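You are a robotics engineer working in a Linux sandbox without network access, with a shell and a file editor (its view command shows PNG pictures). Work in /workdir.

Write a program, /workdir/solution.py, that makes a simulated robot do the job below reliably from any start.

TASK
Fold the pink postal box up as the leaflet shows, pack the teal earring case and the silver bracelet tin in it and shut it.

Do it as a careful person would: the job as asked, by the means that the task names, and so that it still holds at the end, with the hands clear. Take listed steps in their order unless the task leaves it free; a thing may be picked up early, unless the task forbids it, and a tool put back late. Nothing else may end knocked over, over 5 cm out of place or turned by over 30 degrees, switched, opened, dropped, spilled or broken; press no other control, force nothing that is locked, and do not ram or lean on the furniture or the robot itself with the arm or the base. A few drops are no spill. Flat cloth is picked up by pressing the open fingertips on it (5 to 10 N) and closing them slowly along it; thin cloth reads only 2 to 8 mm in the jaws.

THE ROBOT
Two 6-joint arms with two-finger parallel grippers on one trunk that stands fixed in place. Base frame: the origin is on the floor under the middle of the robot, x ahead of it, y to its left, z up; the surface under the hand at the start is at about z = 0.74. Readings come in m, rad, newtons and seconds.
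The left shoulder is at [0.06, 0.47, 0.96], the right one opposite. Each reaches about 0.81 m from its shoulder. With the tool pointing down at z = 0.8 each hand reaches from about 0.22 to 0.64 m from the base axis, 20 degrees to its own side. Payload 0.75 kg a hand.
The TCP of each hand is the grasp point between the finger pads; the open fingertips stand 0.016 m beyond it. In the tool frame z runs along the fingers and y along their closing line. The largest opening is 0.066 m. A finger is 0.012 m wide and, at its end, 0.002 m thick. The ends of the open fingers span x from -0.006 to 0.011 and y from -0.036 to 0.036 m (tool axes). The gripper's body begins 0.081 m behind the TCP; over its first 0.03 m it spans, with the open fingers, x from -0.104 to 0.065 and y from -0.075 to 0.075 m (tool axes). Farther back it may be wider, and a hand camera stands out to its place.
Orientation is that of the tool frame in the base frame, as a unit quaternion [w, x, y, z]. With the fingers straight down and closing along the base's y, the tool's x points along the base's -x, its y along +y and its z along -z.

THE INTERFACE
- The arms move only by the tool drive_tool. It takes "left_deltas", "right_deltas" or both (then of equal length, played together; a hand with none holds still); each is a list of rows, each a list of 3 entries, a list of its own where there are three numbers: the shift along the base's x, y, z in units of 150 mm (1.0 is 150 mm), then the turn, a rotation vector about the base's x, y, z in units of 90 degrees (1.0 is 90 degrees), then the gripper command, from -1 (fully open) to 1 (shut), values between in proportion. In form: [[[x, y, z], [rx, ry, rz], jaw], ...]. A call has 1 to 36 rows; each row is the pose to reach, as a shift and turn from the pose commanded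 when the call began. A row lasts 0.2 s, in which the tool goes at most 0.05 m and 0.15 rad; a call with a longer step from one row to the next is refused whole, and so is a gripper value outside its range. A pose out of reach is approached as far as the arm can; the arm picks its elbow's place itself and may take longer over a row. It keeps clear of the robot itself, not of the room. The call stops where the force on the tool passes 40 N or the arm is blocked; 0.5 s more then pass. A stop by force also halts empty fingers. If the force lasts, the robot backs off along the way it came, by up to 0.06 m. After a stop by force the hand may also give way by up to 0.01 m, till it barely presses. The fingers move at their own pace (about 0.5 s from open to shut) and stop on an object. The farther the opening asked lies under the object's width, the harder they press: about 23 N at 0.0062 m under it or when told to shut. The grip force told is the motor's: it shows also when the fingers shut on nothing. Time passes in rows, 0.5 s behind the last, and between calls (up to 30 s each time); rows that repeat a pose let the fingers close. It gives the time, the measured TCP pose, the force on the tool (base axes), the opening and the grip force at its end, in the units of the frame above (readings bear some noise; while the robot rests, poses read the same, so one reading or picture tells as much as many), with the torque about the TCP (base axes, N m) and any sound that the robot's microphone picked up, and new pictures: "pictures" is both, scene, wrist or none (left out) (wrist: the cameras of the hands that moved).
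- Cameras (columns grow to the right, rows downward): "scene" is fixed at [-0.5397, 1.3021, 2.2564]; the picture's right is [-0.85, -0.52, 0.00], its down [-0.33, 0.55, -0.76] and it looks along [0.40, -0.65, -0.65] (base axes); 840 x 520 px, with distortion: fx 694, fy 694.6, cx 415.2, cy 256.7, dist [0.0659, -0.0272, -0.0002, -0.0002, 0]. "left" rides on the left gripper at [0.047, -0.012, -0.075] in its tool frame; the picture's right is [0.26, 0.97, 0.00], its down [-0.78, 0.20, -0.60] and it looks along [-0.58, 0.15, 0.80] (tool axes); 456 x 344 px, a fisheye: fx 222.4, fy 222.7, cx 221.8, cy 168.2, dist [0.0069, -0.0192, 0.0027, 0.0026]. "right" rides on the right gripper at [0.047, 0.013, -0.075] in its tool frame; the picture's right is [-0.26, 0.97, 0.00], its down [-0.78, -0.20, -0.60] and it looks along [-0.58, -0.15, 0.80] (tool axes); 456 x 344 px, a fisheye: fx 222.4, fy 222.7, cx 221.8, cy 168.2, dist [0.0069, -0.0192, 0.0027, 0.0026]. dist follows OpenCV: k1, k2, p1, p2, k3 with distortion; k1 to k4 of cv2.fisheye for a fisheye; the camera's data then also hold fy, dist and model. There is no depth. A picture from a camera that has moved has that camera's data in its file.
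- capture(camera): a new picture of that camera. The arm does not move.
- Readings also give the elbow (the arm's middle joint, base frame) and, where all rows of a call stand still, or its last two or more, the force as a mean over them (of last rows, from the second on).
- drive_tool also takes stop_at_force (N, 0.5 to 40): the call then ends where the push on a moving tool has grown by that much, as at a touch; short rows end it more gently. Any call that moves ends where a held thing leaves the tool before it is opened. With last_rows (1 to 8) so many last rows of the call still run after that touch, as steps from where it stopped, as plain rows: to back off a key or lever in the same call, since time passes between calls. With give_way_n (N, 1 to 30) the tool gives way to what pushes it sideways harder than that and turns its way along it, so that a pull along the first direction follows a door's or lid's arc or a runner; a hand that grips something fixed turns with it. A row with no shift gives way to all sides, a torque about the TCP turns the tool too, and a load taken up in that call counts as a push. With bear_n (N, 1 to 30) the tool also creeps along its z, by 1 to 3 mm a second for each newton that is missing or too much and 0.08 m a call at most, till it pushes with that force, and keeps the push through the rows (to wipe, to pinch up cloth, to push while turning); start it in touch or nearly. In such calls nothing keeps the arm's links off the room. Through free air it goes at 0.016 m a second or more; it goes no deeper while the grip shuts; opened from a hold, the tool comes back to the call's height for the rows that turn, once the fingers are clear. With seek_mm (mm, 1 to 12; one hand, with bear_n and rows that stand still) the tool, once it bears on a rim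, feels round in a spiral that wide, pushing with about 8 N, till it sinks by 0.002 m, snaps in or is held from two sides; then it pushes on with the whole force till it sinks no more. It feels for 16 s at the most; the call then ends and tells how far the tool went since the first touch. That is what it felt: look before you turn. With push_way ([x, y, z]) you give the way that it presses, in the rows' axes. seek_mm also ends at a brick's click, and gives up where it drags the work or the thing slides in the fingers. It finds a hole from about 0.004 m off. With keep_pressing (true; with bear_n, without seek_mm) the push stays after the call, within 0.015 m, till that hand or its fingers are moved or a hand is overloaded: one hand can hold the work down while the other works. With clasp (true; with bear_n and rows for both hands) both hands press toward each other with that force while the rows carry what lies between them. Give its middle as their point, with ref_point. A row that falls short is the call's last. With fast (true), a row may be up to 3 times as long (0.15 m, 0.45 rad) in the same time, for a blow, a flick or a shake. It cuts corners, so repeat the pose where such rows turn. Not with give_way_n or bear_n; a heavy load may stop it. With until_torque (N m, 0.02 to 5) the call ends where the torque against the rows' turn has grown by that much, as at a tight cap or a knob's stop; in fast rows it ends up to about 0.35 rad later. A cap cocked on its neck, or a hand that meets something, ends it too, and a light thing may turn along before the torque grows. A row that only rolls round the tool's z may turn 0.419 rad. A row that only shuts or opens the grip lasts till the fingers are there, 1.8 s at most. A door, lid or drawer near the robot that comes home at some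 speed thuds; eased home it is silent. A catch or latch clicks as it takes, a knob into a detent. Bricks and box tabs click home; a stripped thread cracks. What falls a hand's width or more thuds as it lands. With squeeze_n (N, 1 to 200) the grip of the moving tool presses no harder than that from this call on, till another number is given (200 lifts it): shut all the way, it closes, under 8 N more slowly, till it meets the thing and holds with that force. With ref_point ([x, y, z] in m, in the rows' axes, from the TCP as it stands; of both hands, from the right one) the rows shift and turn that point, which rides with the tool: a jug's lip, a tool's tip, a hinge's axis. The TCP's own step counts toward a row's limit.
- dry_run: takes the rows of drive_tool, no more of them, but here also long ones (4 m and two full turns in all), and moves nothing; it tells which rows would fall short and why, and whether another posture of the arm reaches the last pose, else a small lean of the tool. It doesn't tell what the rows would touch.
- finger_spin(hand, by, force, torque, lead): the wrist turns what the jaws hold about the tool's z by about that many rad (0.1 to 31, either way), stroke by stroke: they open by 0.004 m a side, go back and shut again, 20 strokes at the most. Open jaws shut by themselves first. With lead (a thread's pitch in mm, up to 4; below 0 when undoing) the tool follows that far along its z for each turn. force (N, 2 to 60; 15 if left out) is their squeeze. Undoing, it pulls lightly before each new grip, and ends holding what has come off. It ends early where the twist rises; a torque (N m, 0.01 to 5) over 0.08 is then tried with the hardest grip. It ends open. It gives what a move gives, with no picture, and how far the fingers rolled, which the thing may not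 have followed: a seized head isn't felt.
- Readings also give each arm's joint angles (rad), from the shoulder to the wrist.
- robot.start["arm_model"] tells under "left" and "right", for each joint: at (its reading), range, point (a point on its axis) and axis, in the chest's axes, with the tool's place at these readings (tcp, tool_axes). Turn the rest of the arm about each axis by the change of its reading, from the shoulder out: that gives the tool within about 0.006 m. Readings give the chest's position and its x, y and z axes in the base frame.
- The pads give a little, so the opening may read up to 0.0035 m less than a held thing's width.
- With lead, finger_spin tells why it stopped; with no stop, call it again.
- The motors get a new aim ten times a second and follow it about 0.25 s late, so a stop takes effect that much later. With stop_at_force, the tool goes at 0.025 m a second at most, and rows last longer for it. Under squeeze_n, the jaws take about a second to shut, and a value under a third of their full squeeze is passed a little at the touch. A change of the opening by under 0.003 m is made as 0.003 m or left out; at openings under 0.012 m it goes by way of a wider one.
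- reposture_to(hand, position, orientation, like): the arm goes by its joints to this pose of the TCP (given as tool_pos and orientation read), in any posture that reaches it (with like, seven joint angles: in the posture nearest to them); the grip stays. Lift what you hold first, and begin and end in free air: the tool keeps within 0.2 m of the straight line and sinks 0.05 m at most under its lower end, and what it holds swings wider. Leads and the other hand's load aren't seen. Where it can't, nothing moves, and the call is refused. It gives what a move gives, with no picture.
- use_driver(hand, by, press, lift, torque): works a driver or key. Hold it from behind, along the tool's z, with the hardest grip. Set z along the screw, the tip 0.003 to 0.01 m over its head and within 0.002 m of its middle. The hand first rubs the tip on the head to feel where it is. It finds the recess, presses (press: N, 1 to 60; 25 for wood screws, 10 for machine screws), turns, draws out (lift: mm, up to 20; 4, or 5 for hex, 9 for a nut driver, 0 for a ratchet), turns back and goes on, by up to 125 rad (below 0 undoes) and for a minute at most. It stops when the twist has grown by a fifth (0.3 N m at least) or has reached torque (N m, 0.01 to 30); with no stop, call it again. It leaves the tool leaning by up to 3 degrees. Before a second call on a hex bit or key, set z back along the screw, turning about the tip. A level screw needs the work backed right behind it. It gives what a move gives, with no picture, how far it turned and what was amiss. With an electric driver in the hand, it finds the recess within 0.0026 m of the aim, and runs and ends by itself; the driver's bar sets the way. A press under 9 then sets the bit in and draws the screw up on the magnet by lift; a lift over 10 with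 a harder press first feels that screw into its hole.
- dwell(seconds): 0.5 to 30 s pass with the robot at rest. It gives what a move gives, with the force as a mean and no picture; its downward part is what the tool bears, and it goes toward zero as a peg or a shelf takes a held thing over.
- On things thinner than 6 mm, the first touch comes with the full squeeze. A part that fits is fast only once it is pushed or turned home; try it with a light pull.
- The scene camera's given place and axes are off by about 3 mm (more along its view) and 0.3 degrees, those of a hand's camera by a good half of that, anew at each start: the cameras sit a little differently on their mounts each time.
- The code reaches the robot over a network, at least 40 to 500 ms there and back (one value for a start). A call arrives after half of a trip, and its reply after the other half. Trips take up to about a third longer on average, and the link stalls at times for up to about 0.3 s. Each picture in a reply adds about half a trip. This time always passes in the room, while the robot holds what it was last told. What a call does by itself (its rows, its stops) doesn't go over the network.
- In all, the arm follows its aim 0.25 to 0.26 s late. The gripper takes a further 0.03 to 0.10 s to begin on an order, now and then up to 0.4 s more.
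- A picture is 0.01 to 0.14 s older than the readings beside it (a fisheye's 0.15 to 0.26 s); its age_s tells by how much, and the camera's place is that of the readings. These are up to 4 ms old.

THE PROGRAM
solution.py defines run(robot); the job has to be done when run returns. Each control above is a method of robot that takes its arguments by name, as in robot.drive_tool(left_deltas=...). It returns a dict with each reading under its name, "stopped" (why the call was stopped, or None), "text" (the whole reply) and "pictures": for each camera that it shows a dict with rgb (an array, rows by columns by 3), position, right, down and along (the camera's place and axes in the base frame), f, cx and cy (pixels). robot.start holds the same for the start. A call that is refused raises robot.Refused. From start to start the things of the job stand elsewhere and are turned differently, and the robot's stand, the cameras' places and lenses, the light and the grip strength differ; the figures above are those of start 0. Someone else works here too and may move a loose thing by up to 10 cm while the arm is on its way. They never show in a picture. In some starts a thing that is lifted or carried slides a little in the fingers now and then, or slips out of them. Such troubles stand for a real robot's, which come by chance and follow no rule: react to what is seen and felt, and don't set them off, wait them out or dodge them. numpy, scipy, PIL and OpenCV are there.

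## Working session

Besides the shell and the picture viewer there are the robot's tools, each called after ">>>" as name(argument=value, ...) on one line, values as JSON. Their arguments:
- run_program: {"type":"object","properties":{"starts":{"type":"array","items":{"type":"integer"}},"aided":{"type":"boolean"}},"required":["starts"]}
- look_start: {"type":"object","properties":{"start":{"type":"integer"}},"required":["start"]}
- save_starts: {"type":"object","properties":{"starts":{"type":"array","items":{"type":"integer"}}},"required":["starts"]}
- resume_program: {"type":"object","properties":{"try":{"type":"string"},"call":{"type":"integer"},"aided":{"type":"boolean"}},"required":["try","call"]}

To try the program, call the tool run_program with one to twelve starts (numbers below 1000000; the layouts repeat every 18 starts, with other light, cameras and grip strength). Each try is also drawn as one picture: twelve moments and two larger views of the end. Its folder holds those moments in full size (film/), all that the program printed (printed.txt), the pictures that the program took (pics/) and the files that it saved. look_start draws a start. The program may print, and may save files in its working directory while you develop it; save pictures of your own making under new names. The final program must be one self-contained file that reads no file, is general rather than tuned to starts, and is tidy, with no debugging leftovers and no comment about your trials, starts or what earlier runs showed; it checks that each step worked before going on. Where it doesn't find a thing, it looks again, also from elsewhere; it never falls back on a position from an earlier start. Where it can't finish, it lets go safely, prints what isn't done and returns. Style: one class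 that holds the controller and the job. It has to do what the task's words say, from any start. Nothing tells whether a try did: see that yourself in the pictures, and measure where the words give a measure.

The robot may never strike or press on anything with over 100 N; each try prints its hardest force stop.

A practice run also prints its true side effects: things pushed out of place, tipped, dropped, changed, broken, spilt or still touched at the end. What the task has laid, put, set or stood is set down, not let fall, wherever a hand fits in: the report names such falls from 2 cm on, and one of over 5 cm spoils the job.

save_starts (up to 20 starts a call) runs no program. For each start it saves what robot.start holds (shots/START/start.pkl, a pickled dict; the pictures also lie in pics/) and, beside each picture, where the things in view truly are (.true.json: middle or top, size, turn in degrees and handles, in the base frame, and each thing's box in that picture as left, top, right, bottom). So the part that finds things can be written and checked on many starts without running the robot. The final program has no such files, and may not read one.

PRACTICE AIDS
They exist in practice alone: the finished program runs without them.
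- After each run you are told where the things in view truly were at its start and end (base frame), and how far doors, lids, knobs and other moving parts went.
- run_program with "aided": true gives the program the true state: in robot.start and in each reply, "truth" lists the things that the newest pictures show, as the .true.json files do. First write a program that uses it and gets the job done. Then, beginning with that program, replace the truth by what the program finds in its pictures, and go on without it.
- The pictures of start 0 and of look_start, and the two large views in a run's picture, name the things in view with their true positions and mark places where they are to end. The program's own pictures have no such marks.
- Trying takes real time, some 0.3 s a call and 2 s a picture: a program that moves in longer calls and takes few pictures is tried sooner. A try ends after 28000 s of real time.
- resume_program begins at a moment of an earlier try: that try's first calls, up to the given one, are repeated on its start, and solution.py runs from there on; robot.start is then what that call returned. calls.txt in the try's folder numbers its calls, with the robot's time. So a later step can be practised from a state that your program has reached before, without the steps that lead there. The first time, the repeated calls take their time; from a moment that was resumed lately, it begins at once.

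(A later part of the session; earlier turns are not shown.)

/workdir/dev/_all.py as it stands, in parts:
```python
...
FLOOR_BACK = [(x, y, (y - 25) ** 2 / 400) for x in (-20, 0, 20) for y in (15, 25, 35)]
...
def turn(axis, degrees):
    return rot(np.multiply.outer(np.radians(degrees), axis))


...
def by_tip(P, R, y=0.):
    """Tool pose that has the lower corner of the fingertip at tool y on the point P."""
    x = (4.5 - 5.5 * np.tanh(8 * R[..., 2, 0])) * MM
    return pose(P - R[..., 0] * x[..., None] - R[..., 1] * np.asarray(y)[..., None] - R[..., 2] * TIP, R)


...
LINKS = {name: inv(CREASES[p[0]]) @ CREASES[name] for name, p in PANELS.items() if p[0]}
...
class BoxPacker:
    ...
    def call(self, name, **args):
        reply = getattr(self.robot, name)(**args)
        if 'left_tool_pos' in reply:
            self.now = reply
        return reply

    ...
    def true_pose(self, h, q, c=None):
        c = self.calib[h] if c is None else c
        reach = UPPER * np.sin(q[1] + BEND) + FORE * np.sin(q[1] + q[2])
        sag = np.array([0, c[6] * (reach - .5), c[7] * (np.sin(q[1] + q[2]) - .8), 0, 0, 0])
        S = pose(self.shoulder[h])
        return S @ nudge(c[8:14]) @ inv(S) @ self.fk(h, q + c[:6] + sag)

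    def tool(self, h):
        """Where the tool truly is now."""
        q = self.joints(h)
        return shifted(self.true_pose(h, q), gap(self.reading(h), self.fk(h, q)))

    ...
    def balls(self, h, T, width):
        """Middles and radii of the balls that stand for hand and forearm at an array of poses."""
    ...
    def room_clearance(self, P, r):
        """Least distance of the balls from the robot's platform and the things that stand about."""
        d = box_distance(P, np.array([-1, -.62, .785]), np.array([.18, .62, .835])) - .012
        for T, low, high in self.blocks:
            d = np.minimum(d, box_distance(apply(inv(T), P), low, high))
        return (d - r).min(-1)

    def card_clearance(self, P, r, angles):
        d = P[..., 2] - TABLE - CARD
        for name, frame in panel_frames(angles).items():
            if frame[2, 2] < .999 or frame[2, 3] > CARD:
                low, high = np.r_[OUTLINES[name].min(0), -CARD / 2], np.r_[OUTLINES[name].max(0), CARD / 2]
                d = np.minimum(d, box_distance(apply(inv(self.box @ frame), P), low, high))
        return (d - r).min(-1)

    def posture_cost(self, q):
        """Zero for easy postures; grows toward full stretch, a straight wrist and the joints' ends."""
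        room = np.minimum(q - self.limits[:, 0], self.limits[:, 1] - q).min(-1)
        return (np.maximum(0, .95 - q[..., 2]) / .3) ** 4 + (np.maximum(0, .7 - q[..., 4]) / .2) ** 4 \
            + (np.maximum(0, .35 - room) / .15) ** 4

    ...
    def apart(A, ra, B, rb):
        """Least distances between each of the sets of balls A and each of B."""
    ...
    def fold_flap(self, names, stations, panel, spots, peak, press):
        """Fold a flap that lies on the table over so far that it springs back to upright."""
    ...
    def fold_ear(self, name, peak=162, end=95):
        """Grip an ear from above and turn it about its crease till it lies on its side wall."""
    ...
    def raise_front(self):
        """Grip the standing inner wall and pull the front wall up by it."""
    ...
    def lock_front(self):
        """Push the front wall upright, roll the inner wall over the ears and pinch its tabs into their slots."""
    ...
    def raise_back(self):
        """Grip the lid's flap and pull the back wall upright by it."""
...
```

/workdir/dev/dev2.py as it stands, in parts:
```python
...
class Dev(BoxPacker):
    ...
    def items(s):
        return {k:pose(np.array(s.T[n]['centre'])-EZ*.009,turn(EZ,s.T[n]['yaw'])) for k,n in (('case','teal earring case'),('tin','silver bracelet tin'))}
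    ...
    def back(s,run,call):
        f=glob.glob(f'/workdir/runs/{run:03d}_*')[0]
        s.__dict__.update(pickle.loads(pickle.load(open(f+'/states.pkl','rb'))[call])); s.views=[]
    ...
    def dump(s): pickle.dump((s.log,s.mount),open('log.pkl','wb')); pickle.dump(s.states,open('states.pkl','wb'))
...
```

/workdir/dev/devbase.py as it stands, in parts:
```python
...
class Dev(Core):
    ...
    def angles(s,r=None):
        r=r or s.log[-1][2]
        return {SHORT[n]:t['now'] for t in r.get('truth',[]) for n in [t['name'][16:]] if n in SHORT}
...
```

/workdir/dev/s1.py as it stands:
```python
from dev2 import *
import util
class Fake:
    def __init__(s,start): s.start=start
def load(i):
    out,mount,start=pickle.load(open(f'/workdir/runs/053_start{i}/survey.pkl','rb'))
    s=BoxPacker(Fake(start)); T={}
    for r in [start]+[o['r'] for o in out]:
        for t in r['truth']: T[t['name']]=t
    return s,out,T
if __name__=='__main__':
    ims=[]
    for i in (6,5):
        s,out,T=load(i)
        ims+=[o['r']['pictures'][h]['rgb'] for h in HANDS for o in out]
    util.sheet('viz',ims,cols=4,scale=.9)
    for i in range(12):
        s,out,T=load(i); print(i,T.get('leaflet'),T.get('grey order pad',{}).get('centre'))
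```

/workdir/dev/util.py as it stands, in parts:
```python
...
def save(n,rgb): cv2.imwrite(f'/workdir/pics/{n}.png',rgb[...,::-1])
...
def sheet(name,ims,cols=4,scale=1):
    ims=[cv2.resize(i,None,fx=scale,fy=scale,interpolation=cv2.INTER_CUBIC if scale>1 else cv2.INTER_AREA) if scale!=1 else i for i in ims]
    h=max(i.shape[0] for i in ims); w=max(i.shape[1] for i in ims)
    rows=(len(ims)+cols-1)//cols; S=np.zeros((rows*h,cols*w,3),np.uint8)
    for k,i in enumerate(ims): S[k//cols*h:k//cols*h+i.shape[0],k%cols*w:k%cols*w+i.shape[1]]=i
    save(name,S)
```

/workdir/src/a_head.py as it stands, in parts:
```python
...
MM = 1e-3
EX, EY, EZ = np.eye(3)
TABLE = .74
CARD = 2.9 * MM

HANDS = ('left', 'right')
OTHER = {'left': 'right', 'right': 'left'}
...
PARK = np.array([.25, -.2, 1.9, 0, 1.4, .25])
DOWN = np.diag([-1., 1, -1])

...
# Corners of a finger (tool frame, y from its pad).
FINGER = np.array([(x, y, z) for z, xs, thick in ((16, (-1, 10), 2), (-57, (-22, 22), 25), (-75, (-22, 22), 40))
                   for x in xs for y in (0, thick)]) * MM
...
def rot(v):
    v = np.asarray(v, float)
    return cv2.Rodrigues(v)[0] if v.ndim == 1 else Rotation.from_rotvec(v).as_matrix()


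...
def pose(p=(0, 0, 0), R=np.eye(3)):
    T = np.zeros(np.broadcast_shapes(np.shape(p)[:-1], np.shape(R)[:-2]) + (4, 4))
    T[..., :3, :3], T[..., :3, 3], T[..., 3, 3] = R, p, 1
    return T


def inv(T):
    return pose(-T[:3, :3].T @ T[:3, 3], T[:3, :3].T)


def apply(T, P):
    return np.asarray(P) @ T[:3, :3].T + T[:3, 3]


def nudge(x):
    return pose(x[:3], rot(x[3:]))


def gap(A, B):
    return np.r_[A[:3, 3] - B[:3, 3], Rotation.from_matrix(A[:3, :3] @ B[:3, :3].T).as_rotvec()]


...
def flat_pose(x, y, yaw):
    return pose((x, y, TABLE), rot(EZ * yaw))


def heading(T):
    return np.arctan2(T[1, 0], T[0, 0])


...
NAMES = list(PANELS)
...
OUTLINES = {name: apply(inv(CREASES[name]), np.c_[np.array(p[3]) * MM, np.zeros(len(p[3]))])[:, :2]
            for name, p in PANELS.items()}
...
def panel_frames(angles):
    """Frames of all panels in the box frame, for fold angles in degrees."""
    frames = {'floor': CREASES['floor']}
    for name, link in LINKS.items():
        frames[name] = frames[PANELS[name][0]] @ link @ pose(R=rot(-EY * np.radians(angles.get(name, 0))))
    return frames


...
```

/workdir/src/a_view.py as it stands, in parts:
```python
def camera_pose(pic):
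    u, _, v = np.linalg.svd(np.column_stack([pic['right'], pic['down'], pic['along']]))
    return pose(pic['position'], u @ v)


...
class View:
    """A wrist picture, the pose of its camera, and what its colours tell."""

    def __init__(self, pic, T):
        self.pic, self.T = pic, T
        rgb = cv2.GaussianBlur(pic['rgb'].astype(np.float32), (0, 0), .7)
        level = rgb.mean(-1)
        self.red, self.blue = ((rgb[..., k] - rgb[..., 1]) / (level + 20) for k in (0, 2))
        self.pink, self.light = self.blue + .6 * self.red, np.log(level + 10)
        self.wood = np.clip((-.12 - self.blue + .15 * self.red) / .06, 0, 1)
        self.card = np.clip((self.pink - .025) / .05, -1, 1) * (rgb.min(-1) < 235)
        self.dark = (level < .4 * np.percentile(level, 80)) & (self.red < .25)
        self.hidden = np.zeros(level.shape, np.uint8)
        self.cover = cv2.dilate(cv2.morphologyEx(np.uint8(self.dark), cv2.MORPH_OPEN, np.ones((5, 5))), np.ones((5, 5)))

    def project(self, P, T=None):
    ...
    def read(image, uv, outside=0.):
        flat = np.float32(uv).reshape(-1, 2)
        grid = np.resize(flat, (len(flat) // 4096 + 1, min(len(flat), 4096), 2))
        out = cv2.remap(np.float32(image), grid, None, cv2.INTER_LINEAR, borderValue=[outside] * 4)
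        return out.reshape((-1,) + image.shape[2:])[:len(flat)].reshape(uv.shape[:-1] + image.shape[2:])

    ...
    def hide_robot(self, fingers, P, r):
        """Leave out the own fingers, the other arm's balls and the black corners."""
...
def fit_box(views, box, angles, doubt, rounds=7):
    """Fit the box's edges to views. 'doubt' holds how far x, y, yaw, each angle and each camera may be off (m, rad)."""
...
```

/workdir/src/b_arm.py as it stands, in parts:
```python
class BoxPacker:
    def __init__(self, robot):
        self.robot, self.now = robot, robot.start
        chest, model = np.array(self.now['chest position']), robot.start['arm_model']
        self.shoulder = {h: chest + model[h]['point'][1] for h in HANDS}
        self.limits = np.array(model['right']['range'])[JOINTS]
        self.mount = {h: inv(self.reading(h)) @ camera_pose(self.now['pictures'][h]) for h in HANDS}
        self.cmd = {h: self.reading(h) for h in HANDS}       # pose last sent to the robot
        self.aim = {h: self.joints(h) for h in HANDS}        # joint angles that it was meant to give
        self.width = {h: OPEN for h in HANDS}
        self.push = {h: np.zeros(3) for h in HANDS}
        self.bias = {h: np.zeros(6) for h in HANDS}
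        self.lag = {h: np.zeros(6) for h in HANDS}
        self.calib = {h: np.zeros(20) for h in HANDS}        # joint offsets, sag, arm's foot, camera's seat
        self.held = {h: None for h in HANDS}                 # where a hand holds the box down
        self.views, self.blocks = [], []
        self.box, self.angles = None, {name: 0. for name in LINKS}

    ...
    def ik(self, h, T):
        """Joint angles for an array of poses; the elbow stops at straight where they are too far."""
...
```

View /workdir/pics/viz.png

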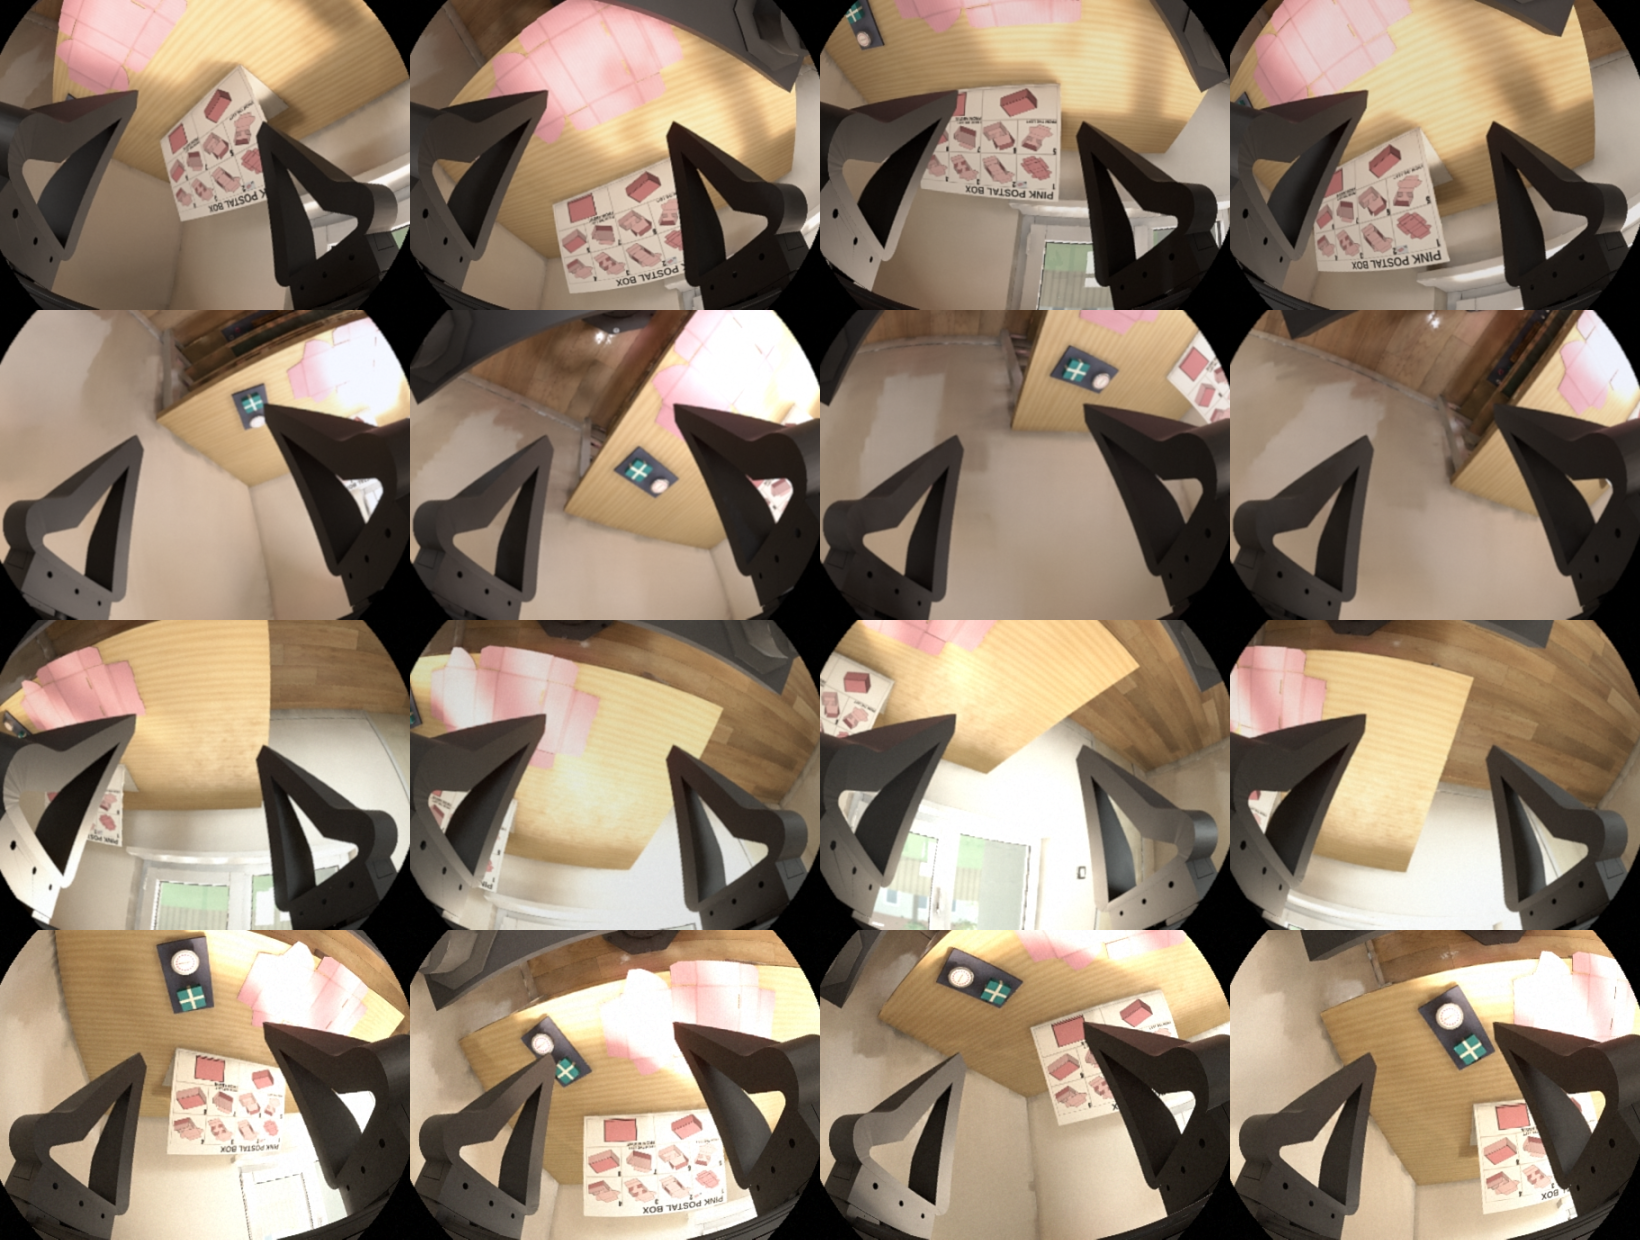

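```bash
cd /workdir; cat > src/a_wmatch.py <<'E'
def oblong(x, y, a, b, z=0.):
    return np.array([(x + u * a / 2, y + v * b / 2, z) for u, v in ((-1, -1), (1, -1), (1, 1), (-1, 1))])


def match(views, layers, middle, span, yaws, cell, rim, eye=100 * EZ):
    """Find a shape from above. A layer is a quality of the pixels, a height, and the convex pieces that have that
    quality; they are seen from 'eye', which is given from the shape. Returns the pose and the contrast to the rim."""
    size = int((max(np.hypot(*piece[:, :2].T).max() + piece[:, 2].max() for *_, pieces in layers for piece in pieces) + rim) / cell) + 1
    axes = [m + np.arange(-(s // cell) - size, s // cell + size + 1) * cell for m, s in zip(middle, np.resize(span, 2))]
    grid, maps = np.stack(np.meshgrid(*axes, [0.], indexing='ij'), -1)[:, :, 0], []
    for quality, height, _ in layers:
        seen = sum(view.read(np.dstack([quality(view), np.ones_like(view.red)]) * (1 - view.hidden[..., None]),
                             view.project(grid + EZ * height)) for view in views)
        maps.append(seen[..., 0] / (seen[..., 1] + .2))
    disc, best = cv2.getStructuringElement(cv2.MORPH_ELLIPSE, (2 * int(rim / cell) + 1,) * 2), (-np.inf,)
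    for yaw in yaws:
        score = 0
        for image, (*_, pieces) in zip(maps, layers):
            inside = np.zeros((2 * size + 1,) * 2, np.uint8)
            for piece in pieces:
                P = piece @ rot(EZ * yaw).T
                P = eye[:2] + (P[:, :2] - eye[:2]) * eye[2] / (eye[2] - P[:, 2:])
                cv2.fillConvexPoly(inside, cv2.convexHull(np.int32((P[:, ::-1] / cell + size) * 16)), 1, shift=4)
            ring = cv2.dilate(inside, disc) - inside
            score = score + cv2.matchTemplate(image, np.float32(inside / inside.sum() - ring / ring.sum()), cv2.TM_CCORR)
        i, j = np.unravel_index(score.argmax(), score.shape)
        if score[i, j] > best[0]:
            best = score[i, j], pose(grid[i + size, j + size] + EZ * TABLE, rot(EZ * yaw))
    return best[1], best[0] / len(layers)


E
cat > src/e_look.py <<'E'

    # ---------------------------------------------------------------- seeing

    def camera(self, h, q, c=None):
        c = self.calib[h] if c is None else c
        return self.true_pose(h, q, c) @ self.mount[h] @ nudge(c[14:])

    def view(self, h, fresh=True):
        """A picture of hand h's camera with the robot masked out."""
        pic = (self.call('capture', camera=h) if fresh else self.now)['pictures'][h]
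        q, g = self.ik(h, camera_pose(pic) @ inv(self.mount[h])), OTHER[h]
        view = View(pic, self.camera(h, q), h, q)
        fingers = [apply(self.true_pose(h, q), (FINGER + EY * self.now[h + '_grip_width'] / 2) * [1, k, 1]) for k in (1, -1)]
        view.hide_robot(fingers, *self.balls(g, self.tool(g), self.now[g + '_grip_width']))
        return view

    def match_box(self, views, middle, span, yaws, cell=.006):
        pieces = [apply(frame, np.c_[OUTLINES[name], np.zeros(len(OUTLINES[name]))]) for name, frame in panel_frames(self.angles).items()]
        return match(views, [(lambda view: view.card, TABLE, pieces)], middle, span, yaws, cell, .03, views[0].T[:3, 3] - [*middle, TABLE])

    def match_leaflet(self, views):
        """The leaflet is known by its three rows of pink drawings; the pose is that of the middle of its foot."""
        rows = ((.045, (-.1, .1), .07), (.135, (-.15, -.05, .05, .15), .055), (.215, (-.15, -.05, .05, .15), .055))
        layers = [(lambda view: view.card, TABLE + v * np.cos(LEAFLET_LEAN), [oblong(u, v * np.sin(LEAFLET_LEAN), a, .035) for u in us])
                  for v, us, a in rows]
        return match(views, layers, (.55, 0), (.4, .65), np.radians(np.arange(-180, 0, 4)), .008, .025)
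E
python3 - <<'E'
import re
p='/workdir/src/a_view.py'; s=open(p).read()
s=s.replace('''    """A wrist picture, the pose of its camera, and what its colours tell."""

    def __init__(self, pic, T):
        self.pic, self.T = pic, T
''','''    """A wrist picture, the pose of its camera, the arm's posture, and what the colours tell."""

    def __init__(self, pic, T, hand, q):
        self.pic, self.T, self.hand, self.q = pic, T, hand, q
''')
open(p,'w').write(s)
p='/workdir/src/a_head.py'; s=open(p).read()
s=s.replace("CARD = 2.9 * MM\n","CARD = 2.9 * MM\nLEAFLET_LEAN = np.radians(27)\n")
open(p,'w').write(s)
E
cat > dev/s2.py <<'E'
from s1 import *
def views_of(s,out):
    V=[]
    for o in out:
        s.now=o['r']
        V+=[s.view(h,False) for h in HANDS]
    return V
def top(V,z=TABLE,cell=.004):
    X,Y=np.meshgrid(np.arange(1.0,0.1,-cell),np.arange(.7,-.7,-cell),indexing='ij'); P=np.dstack([X,Y,X*0+z])
    t=sum(v.read(np.dstack([v.pic['rgb'],np.ones_like(v.red)])*(1-v.hidden[...,None]),v.project(P)) for v in V)
    return np.uint8(t[...,:3]/(t[...,3:]+1e-3))
def poly(im,P,c,cell=.004): cv2.polylines(im,[np.int32(np.c_[.7-P[:,1],1-P[:,0]]/cell*8)],True,c,1,cv2.LINE_AA,3)
def tbox(T): b=T['pink postal box']; return flat_pose(*b['centre'][:2],np.radians(b['yaw']))
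def err(A,B): d=inv(B)@A; return f'{d[0,3]*1e3:.0f},{d[1,3]*1e3:.0f},{np.degrees(heading(d)):.1f}'
if __name__=='__main__':
    ims=[]
    for i in range(12):
        s,out,T=load(i); V=views_of(s,out); t=time.time()
        B,sc=s.match_box(V,(.45,0),(.3,.55),np.radians(np.arange(0,360,5)),.008); t1=time.time()-t
        L,sl=s.match_leaflet(V)
        print(i,err(B,tbox(T)),round(sc,2),round(t1,2),'leaf',L[:2,3],round(np.degrees(heading(L))),round(sl,2),round(time.time()-t,2),
          err(L,flat_pose(*T['leaflet']['centre'][:2],np.radians(T['leaflet']['yaw']))@pose((0,-.0965,0))) if 'leaflet' in T else '')
        im=top(V)
        for n,f in panel_frames({}).items(): poly(im,apply(B@f,np.c_[OUTLINES[n],0*OUTLINES[n][:,0]]),(0,0,255))
        poly(im,apply(L,oblong(0,.0965,.42,.193)),(0,160,0)); ims.append(im)
    util.sheet('viz',ims,cols=4,scale=1.2)
E
cd dev; python3 s2.py
```

```text
0 -8,-17,-1.0 1.41 0.07 leaf [ 0.558 -0.072] -92 0.53 0.18 
1 30,-9,-3.0 1.2 0.06 leaf [ 0.63  -0.128] -88 0.52 0.16 
2 -6,-14,4.0 0.99 0.07 leaf [ 0.654 -0.04 ] -88 0.37 0.18 
3 -15,-3,0.0 1.49 0.07 leaf [ 0.59  -0.136] -92 0.55 0.18 
4 -14,-14,1.0 1.38 0.07 leaf [0.566 0.32 ] -36 0.64 0.17 16,26,-2.0
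5 -21,-6,-0.0 0.89 0.07 leaf [ 0.694 -0.176] -100 0.35 0.17 
6 -22,8,-3.0 0.8 0.06 leaf [0.662 0.288] -48 0.71 0.16 
7 4,5,3.0 1.19 0.06 leaf [ 0.614 -0.064] -100 0.37 0.16 
8 -12,-14,0.0 1.1 0.06 leaf [0.654 0.   ] -80 0.43 0.17 
9 10,-3,2.0 0.99 0.06 leaf [ 0.646 -0.08 ] -100 0.5 0.17 
10 32,18,4.0 1.3 0.07 leaf [0.47  0.296] -52 0.43 0.17 -9,-78,10.0
11 15,6,3.0 1.01 0.06 leaf [0.598 0.352] -28 0.69 0.17 -10,15,4.0
```

View /workdir/pics/viz.png

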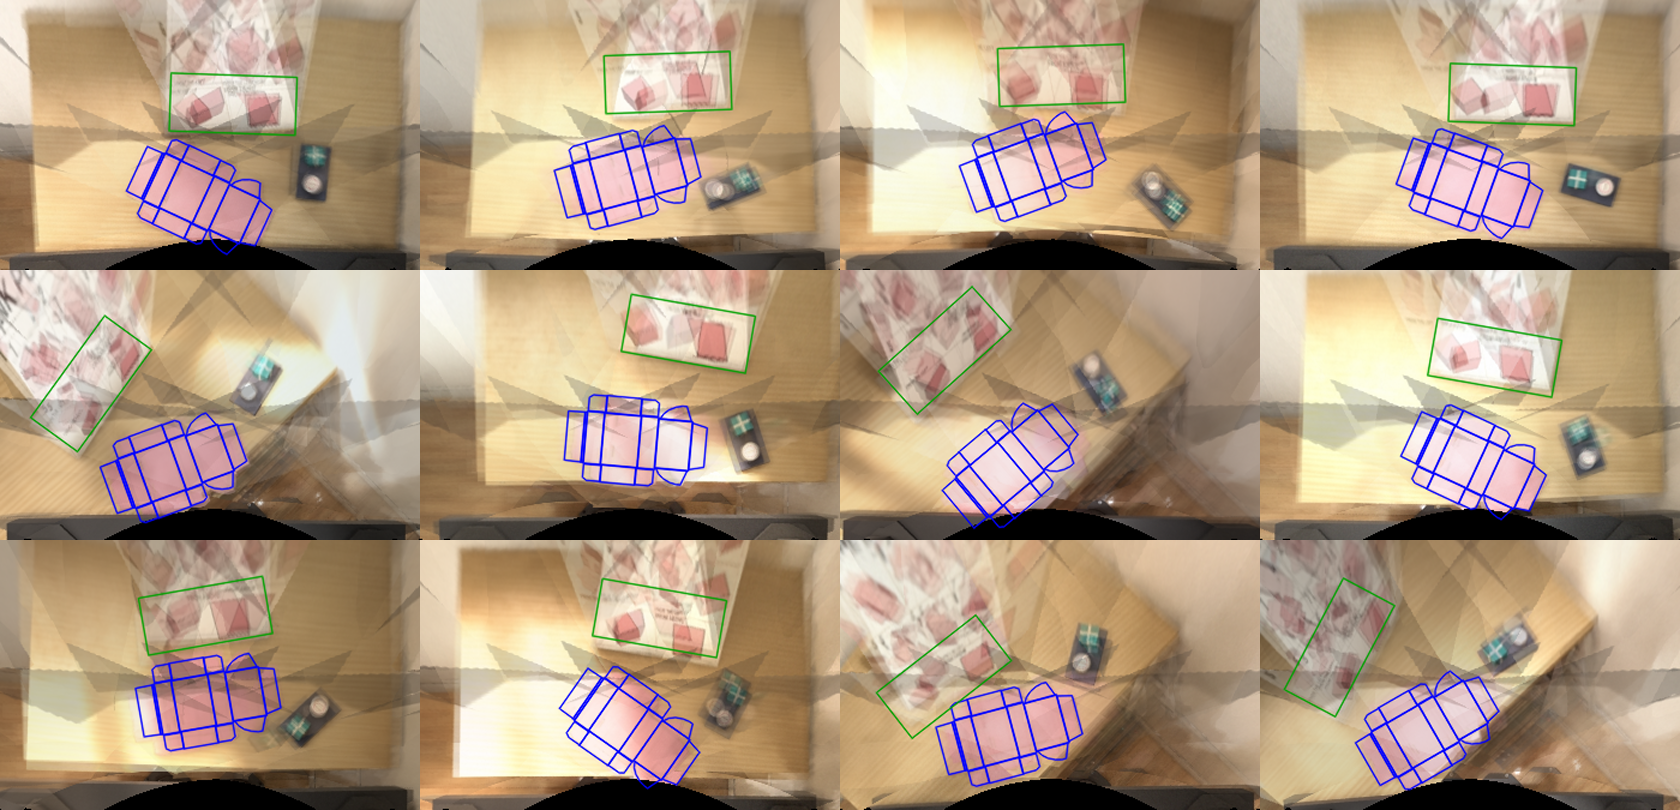

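```bash
cd /workdir; cat >> src/e_look.py <<'E'

    def match_pad(self, views):
        def quality(view):
            return np.where(view.dark | (view.red < -.1), 1, -view.wood)

        layers = [(quality, TABLE + PAD[2], [oblong(0, 0, *PAD[:2])]), (lambda view: view.teal, TABLE + PAD[2], [oblong(0, 0, *PAD[:2])])]
        return match(views, layers, (.55, 0), (.33, .65), np.radians(np.arange(0, 180, 4)), .005, .025)

    def sight(self, view, box, off):
        """Where the flat blank shows a view's camera to have stood (box frame), and the weight of that."""
        doubt = np.r_[[1e-5] * (len(NAMES) + 2), [off] * 3, [6 * off] * 3]
        fit = fit_box([view], box, self.angles, doubt)
        if fit.share < .6 or fit.count < 40:
            return []
        spread = np.linalg.inv(fit.info[-6:, -6:] - .99 * np.diag(doubt[-6:] ** -2)) + np.diag([.0007] * 3 + [.002] * 3) ** 2
        return [(view, inv(fit.box) @ fit.cameras[0], np.linalg.inv(np.linalg.cholesky(spread)))]

    def calibrate(self, sightings):
        """Fit the errors of both arms, and the blank's place, to the sightings of this and of earlier places."""
        self.sightings.append((self.box, sightings))
        scale = np.r_[CALIB_DOUBT, CALIB_DOUBT, [.05, .05, .2] * len(self.sightings)]

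        def unpack(x):
            moves = (x * scale)[40:].reshape(-1, 3)
            return dict(zip(HANDS, (x * scale)[:40].reshape(2, 20))), \
                [box @ nudge(np.r_[m[:2], 0, 0, 0, m[2]]) for (box, _), m in zip(self.sightings, moves)]

        def errors(x):
            calib, boxes = unpack(x)
            return np.concatenate([x] + [weight @ gap(self.camera(view.hand, view.q, calib[view.hand]), box @ seen)
                                         for box, (_, group) in zip(boxes, self.sightings) for view, seen, weight in group])

        fit = least_squares(errors, np.zeros(len(scale)), loss='soft_l1', f_scale=2, max_nfev=12)
        self.calib, boxes = unpack(fit.x)
        self.box = boxes[-1]
        return np.sqrt(np.mean(fit.fun[len(scale):] ** 2))
E
python3 - <<'E'
p='/workdir/src/a_head.py'; s=open(p).read()
s=s.replace("LEAFLET_LEAN = np.radians(27)\n","LEAFLET_LEAN = np.radians(27)\nPAD = (.1, .18, .008)\n")
s=s.replace("DOWN = np.diag","CALIB_DOUBT = np.r_[[.02] * 3, [.04] * 3, .02, .02, [.002] * 3, [.005] * 3, [.0012] * 3, [.003] * 3]\nDOWN = np.diag")
s=s.replace("(-57, (-22, 22), 25), (-75, (-22, 22), 40)","(-57, (-22, 24), 25), (-75, (-22, 24), 40)")
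open(p,'w').write(s)
p='/workdir/src/a_view.py'; s=open(p).read()
s=s.replace("        self.dark = ","        self.teal = np.clip(-self.red / .15 - 1, 0, 1)\n        self.dark = ")
open(p,'w').write(s)
p='/workdir/src/b_arm.py'; s=open(p).read()
s=s.replace("self.views, self.blocks = [], []","self.sightings, self.blocks = [], []")
open(p,'w').write(s)
E
cat > dev/s3.py <<'E'
from s2 import *
def survey(i,verbose=True):
    s,out,T=load(i); V=views_of(s,out); t=time.time()
    s.box,sc=s.match_box(V,(.45,0),(.3,.55),np.radians(np.arange(0,360,5)),.008)
    S=[]
    for v in V:
        B,c=s.match_box([v],s.box[:2,3],.05,heading(s.box)+np.radians(np.arange(-9,10,1.5)),.004)
        S+=s.sight(v,B,.006)
    rms=s.calibrate(S)
    for v in V: v.T=s.camera(v.hand,v.q)
    L,sl=s.match_leaflet(V); P,sp=s.match_pad(V)
    txt=f"{i} {''.join(x[0].hand[0] for x in S)} rms {rms:.1f} box {err(s.box,tbox(T))} leaf {L[:2,3]} {np.degrees(heading(L)):.0f} {sl:.2f} "
    if 'leaflet' in T: txt+=err(L,flat_pose(*T['leaflet']['centre'][:2],np.radians(T['leaflet']['yaw']))@pose((0,-.0965,0)))
    c=(np.array(T['teal earring case']['centre'])+T['silver bracelet tin']['centre'])/2
    txt+=f" pad {((P[:2,3]-c[:2])*1000).round()} {(np.degrees(heading(P))-T['silver bracelet tin']['yaw']+90)%180-90:.0f} {sp:.2f} t {time.time()-t:.1f}"
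    if verbose: print(txt)
    return s,V,T,L,P
if __name__=='__main__':
    ims=[]; keep={}
    for i in range(12):
        s,V,T,L,P=survey(i); keep[i]=(tbox(T),L,P)
        im=top(V)
        for n,f in panel_frames({}).items(): poly(im,apply(s.box@f,np.c_[OUTLINES[n],0*OUTLINES[n][:,0]]),(0,0,255))
        poly(im,apply(L,oblong(0,.0965,.42,.193)),(0,160,0)); poly(im,apply(P,oblong(0,0,.1,.18)),(255,0,0)); ims.append(im)
    pickle.dump(keep,open('layouts.pkl','wb'))
    util.sheet('viz',ims,cols=4,scale=1.2)
    print(s.ik('left',pose((.3,.42,1.08),DOWN)))
E
cd dev; python3 s3.py
```

```text
0 lrlrllr rms 0.5 box 0,-2,-0.3 leaf [ 0.55 -0.08] -88 0.64  pad [-4.  4.] -1 0.70 t 1.2
1 rlrlr rms 0.8 box 6,-5,0.3 leaf [ 0.646 -0.136] -92 0.63  pad [-4.  5.] 0 0.62 t 1.1
2 lrlrrr rms 0.6 box -1,-1,-0.7 leaf [ 0.622 -0.032] -88 0.76  pad [-3.  2.] 0 0.63 t 1.2
3 lrlrlrl rms 0.5 box 8,2,-0.0 leaf [ 0.574 -0.136] -92 0.65  pad [-8.  2.] 0 0.74 t 1.2
4 lrlrllr rms 0.7 box 2,-1,-0.1 leaf [0.55  0.312] -36 0.74 7,11,-2.0 pad [-1.  6.] 1 0.35 t 1.2
5 ll rms 0.4 box 2,11,-0.8 leaf [ 0.686 -0.176] -100 0.37  pad [16. -5.] 3 0.57 t 0.9
6 llll rms 0.9 box 9,-2,0.0 leaf [0.622 0.28 ] -48 0.82  pad [ 10. -33.] 0 0.40 t 1.0
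7 lrlrlr rms 0.4 box -4,1,-0.6 leaf [ 0.63  -0.072] -104 0.39  pad [-1. -1.] 1 0.67 t 1.1
8 rlrr rms 0.8 box 3,5,-1.5 leaf [ 0.638 -0.024] -88 0.71  pad [-15.  -4.] -2 0.69 t 1.1
9 llr rms 0.5 box 1,-1,1.9 leaf [ 0.686 -0.088] -96 0.49  pad [ 3. -2.] -3 0.61 t 0.9
10 lrlr rms 0.8 box 21,-9,1.9 leaf [0.526 0.328] -60 0.73 -11,-13,2.0 pad [-15.  10.] 1 0.64 t 0.9
11 ll rms 0.6 box 8,2,2.3 leaf [0.606 0.352] -28 0.88 -3,19,4.0 pad [-10.   5.] -3 0.49 t 0.9
[ 0.2057 -0.3742  1.8824 -0.      1.6333  0.2057]
```

View /workdir/pics/viz.png

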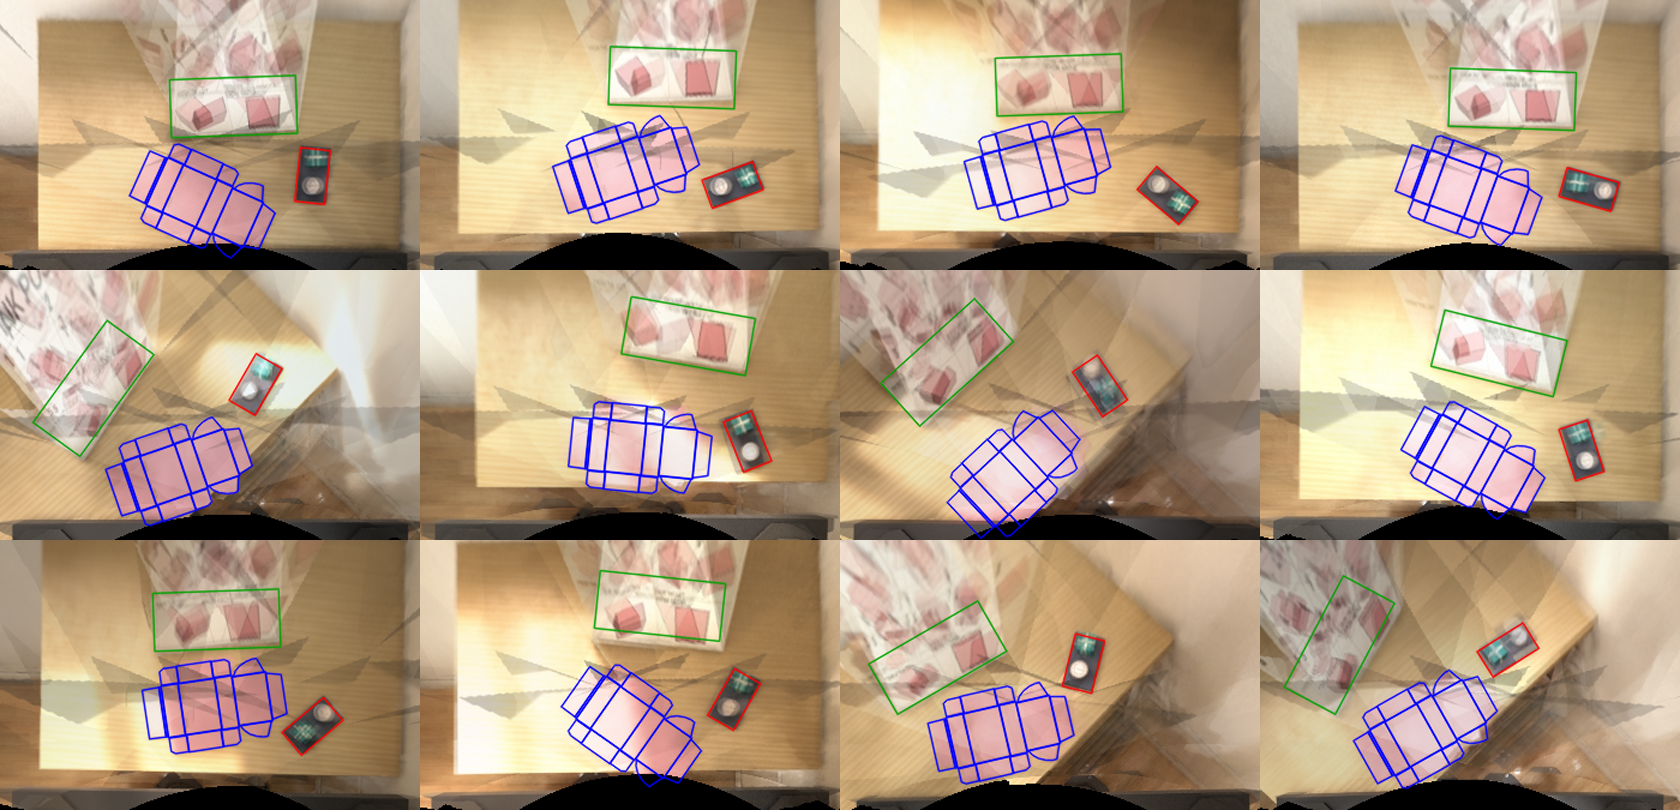

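```bash
cd /workdir; cat > dev/f1.py <<'E'
# cost landscapes of the steps over box poses
from dev2 import *
import util
class Got(Exception): pass
class Cap(Dev):
    def __init__(s): s.back(45,560); s.held={h:None for h in HANDS}; s.blocks=[]; s.caught=[]
    def choose(s,*a,**k):
        s.caught.append((a,k))
        if s.more: s.more-=1; return 'right',0,None
        raise Got
    def note(s,*a): pass
def grab(f,angles,more=0):
    s=Cap(); s.angles={n:0. for n in LINKS}; s.angles.update(angles); s.more=more
    try: f(s)
    except Got: return s.caught
A1={'side+':85,'side-':85}; A2={**A1,'back ear+':90,'back ear-':90,'front ear+':80,'front ear-':80}; A3={**A2,'top':90,'inner':6}
A4={**A3,'front':48,'top':70}; A5={**A2,'front':90,'top':90,'inner':90,'front ear+':90,'front ear-':90,'side+':89,'side-':89}
A6={**A5,'wing+':95,'wing-':95}; A7={**A6,'flap':52}; A8={**A7,'back':28}
def side(k,n): return lambda s: s.fold_flap((n,),(-40,-20,0,20,40),'floor',[(-k*x,y,0) for x in (5,30,55) for y in (-40,-20,0,20,40)],152,6)
def wing(k,n): return lambda s: s.fold_flap((n,),(20*k,),'lid',[(-k*x,y,0) for x in (-10,20,50) for y in (140,160,180,200,220)],160,4)
STEPS={'side+':(side(1,'side+'),{'side-':85}),'side-':(side(-1,'side-'),{}),
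 'eB+':(lambda s:s.fold_ear('back ear+'),A1),'eB-':(lambda s:s.fold_ear('back ear-'),A1),
 'eF+':(lambda s:s.fold_ear('front ear+',142,82),A1),'eF-':(lambda s:s.fold_ear('front ear-',142,82),A1),
 'inner':(lambda s:s.fold_flap(('top','inner'),(-8,0,8),'floor',FLOOR_BACK,165,6),A2),
 'front':(lambda s:s.raise_front(),A3),'lock':(lambda s:s.lock_front(),A4),
 'wing+':(wing(1,'wing+'),A5),'wing-':(wing(-1,'wing-'),A5),
 'flap':(lambda s:s.fold_flap(('flap',),(-30,-15,0,15,30),'lid',[(x,y,0) for x in (-30,0,30) for y in (135,150,165)],105,0),A6),
 'back':(lambda s:s.raise_back(),A7)}
if __name__=='__main__':
    s=Dev.__new__(Dev); s.back(45,560); s.held={h:None for h in HANDS}; s.blocks=[]
    for n,(f,a) in STEPS.items():
        (args,k),=grab(f,a); s.angles={**{n:0. for n in LINKS},**a}
        s.box=flat_pose(.38,.04,np.pi); t=time.time()
        try: s.choose(*args,**k)
        except Stuck: pass
        print(n,args[0].shape,round(s.planned[0],1),round(time.time()-t,2))
E
cd dev; python3 f1.py
```

```text
side+ (210, 5, 4, 4) 9.0 0.49
side- (210, 5, 4, 4) 2.7 0.14
eB+ (12, 6, 4, 4) 0.5 0.43
eB- (12, 6, 4, 4) inf 0.01
eF+ (12, 6, 4, 4) 0.5 0.21
eF- (12, 6, 4, 4) 0.3 0.22
inner (126, 5, 4, 4) 2.1 0.24
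front (126, 3, 4, 4) 0.3 0.23
lock (42, 7, 4, 4) 5.7 0.3
wing+ (42, 5, 4, 4) 5.0 0.48
wing- (42, 5, 4, 4) 1.1 0.18
flap (210, 5, 4, 4) 4.2 0.22
back (30, 4, 4, 4) 2.0 0.19
```

```bash
cd /workdir; cat > dev/f2.py <<'E'
from f1 import *
s=Dev.__new__(Dev); s.back(45,560); s.held={h:None for h in HANDS}; s.blocks=[]
XS=np.arange(.26,.64,.03); YS=np.arange(-.28,.37,.04); YAWS=np.radians(np.arange(0,360,15))
KEY=[0,9,18,22,28,29,31,33]
def localballs(T,w):
    local=BALLS[:,:3]+np.multiply.outer(np.asarray(w)/2,BALLS[:,4:]*EY)
    return local@np.swapaxes(T[...,:3,:3],-1,-2)+T[...,None,:3,3]
def cardcost(T,w,states,touching):
    s.box=flat_pose(0,0,0); P=localballs(s.box@T,w); far=BALLS[:,2]<TIP-touching
    card=np.min([s.card_clearance(P[:,k,far],BALLS[far,3],a) for k,a in enumerate(states)],0)
    return (np.maximum(0,.006-card)/.005)**2
def allholds(panel,spots):
    grid=np.array(list(product(range(len(spots)),(10,25,40,54),range(0,360,24),range(0,360,45))))
    spot=np.array(spots,float)[grid[:,0]]; P=np.c_[spot[:,:2]*MM,np.full(len(spot),CARD)]
    R=turn(EZ,grid[:,2])@turn(-EY,grid[:,1])@DOWN@turn(EZ,grid[:,3])
    return by_tip(P,R),spot[:,2]+(grid[:,1]/55)**2,grid
def reach(h,T,w):
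    q=s.ik(h,T); c=s.posture_cost(q).max(1)+100*(np.abs(np.diff(q,axis=1))>2).any((1,2))
    ok=c<12
    P=localballs(T[ok],w)[...,KEY,:]
    c[ok]+=(np.maximum(0,.02-s.room_clearance(P,BALLS[KEY,3]).min(1))/.01)**2
    return c
def landscape(n):
    f,a=STEPS[n]; (args,k),=grab(f,a); paths,costs,widths,states,touching,panel,spots,stroke=args
    c=costs+cardcost(paths,widths,states,touching); top=np.argsort(c)[:120]; top=top[c[top]<8]; paths,c=paths[top],c[top]
    U,hc,grid=allholds(panel,spots); hc=hc+cardcost(np.repeat(U[:,None],len(states),1),np.zeros(len(states)),states,.012)
    ok=np.flatnonzero(hc<4); ok=np.random.default_rng(0).permutation(ok)[:900]; U,hc=U[ok],hc[ok]
    A=localballs(paths,widths).reshape(len(paths),-1,3); B=localballs(U,0)
    d=s.apart(np.float32(A),np.float32(np.tile(BALLS[:,3],paths.shape[1])),np.float32(B),np.float32(BALLS[:,3])).reshape(len(A),len(B),-1).min(2)
    C=(np.maximum(0,.035-d)/.01)**2
    askew=apply(inv(stroke.frame),U[:,:3,3]+TIP*U[:,:3,2])[:,1]/MM-stroke.grid[top,:1]
    C=np.float32(C+(askew/35)**2*(len(set(stroke.grid[:,0]))>1)+c[:,None]+hc)
    out=np.full((len(XS),len(YS),len(YAWS),2),99.)
    for (i,x),(j,y),(k,yaw) in product(enumerate(XS),enumerate(YS),enumerate(YAWS)):
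        Bx=flat_pose(x,y,yaw)
        for m,h in enumerate(HANDS):
            a=reach(h,Bx@paths,widths); ia=a<12
            if not ia.any(): continue
            b=reach(OTHER[h],Bx@U[:,None],np.zeros(1)); ib=b<12
            if ib.any(): out[i,j,k,m]=(C[ia][:,ib]+a[ia,None]+b[ib]).min()
    return out
if __name__=='__main__':
    from multiprocessing import Pool
    with Pool(2) as p: R=dict(zip(STEPS,p.map(landscape,list(STEPS))))
    pickle.dump(R,open('land.pkl','wb'))
E
cd dev; time OMP_NUM_THREADS=1 python3 f2.py; cat > f3.py <<'E'
from f2 import *
R=pickle.load(open('land.pkl','rb'))
rows=[]
for n,L in R.items():
    row=[]
    for k in range(len(YAWS)):
        c=L[::-1,::-1,k]; m=c.min(-1); v=np.clip(1-m/8,0,1); left=c[...,0]<c[...,1]
        im=np.zeros(m.shape+(3,)); im[...,1]=v*(m<3)*.8; im[...,0]=v*~left; im[...,2]=v*left
        im=cv2.resize(np.uint8(im*255),None,fx=4,fy=4,interpolation=cv2.INTER_NEAREST)
        im[:,38]=np.maximum(im[:,38],50); im[-20]=np.maximum(im[-20],50)
        row.append(np.pad(im,((1,1),(1,1),(0,0)),constant_values=110))
    r=np.hstack([np.zeros((54,60,3),np.uint8)]+row); cv2.putText(r,n,(2,30),0,.5,(255,255,255),1); rows.append(r)
hd=np.zeros((20,rows[0].shape[1],3),np.uint8)
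for k,y in enumerate(YAWS): cv2.putText(hd,f'{np.degrees(y):.0f}',(75+70*k,15),0,.5,(255,255,255),1)
util.save('viz',np.vstack([hd]+rows))
E
python3 f3.py
```

```text
real	0m45.166s
user	1m21.862s
sys	0m0.972s
```

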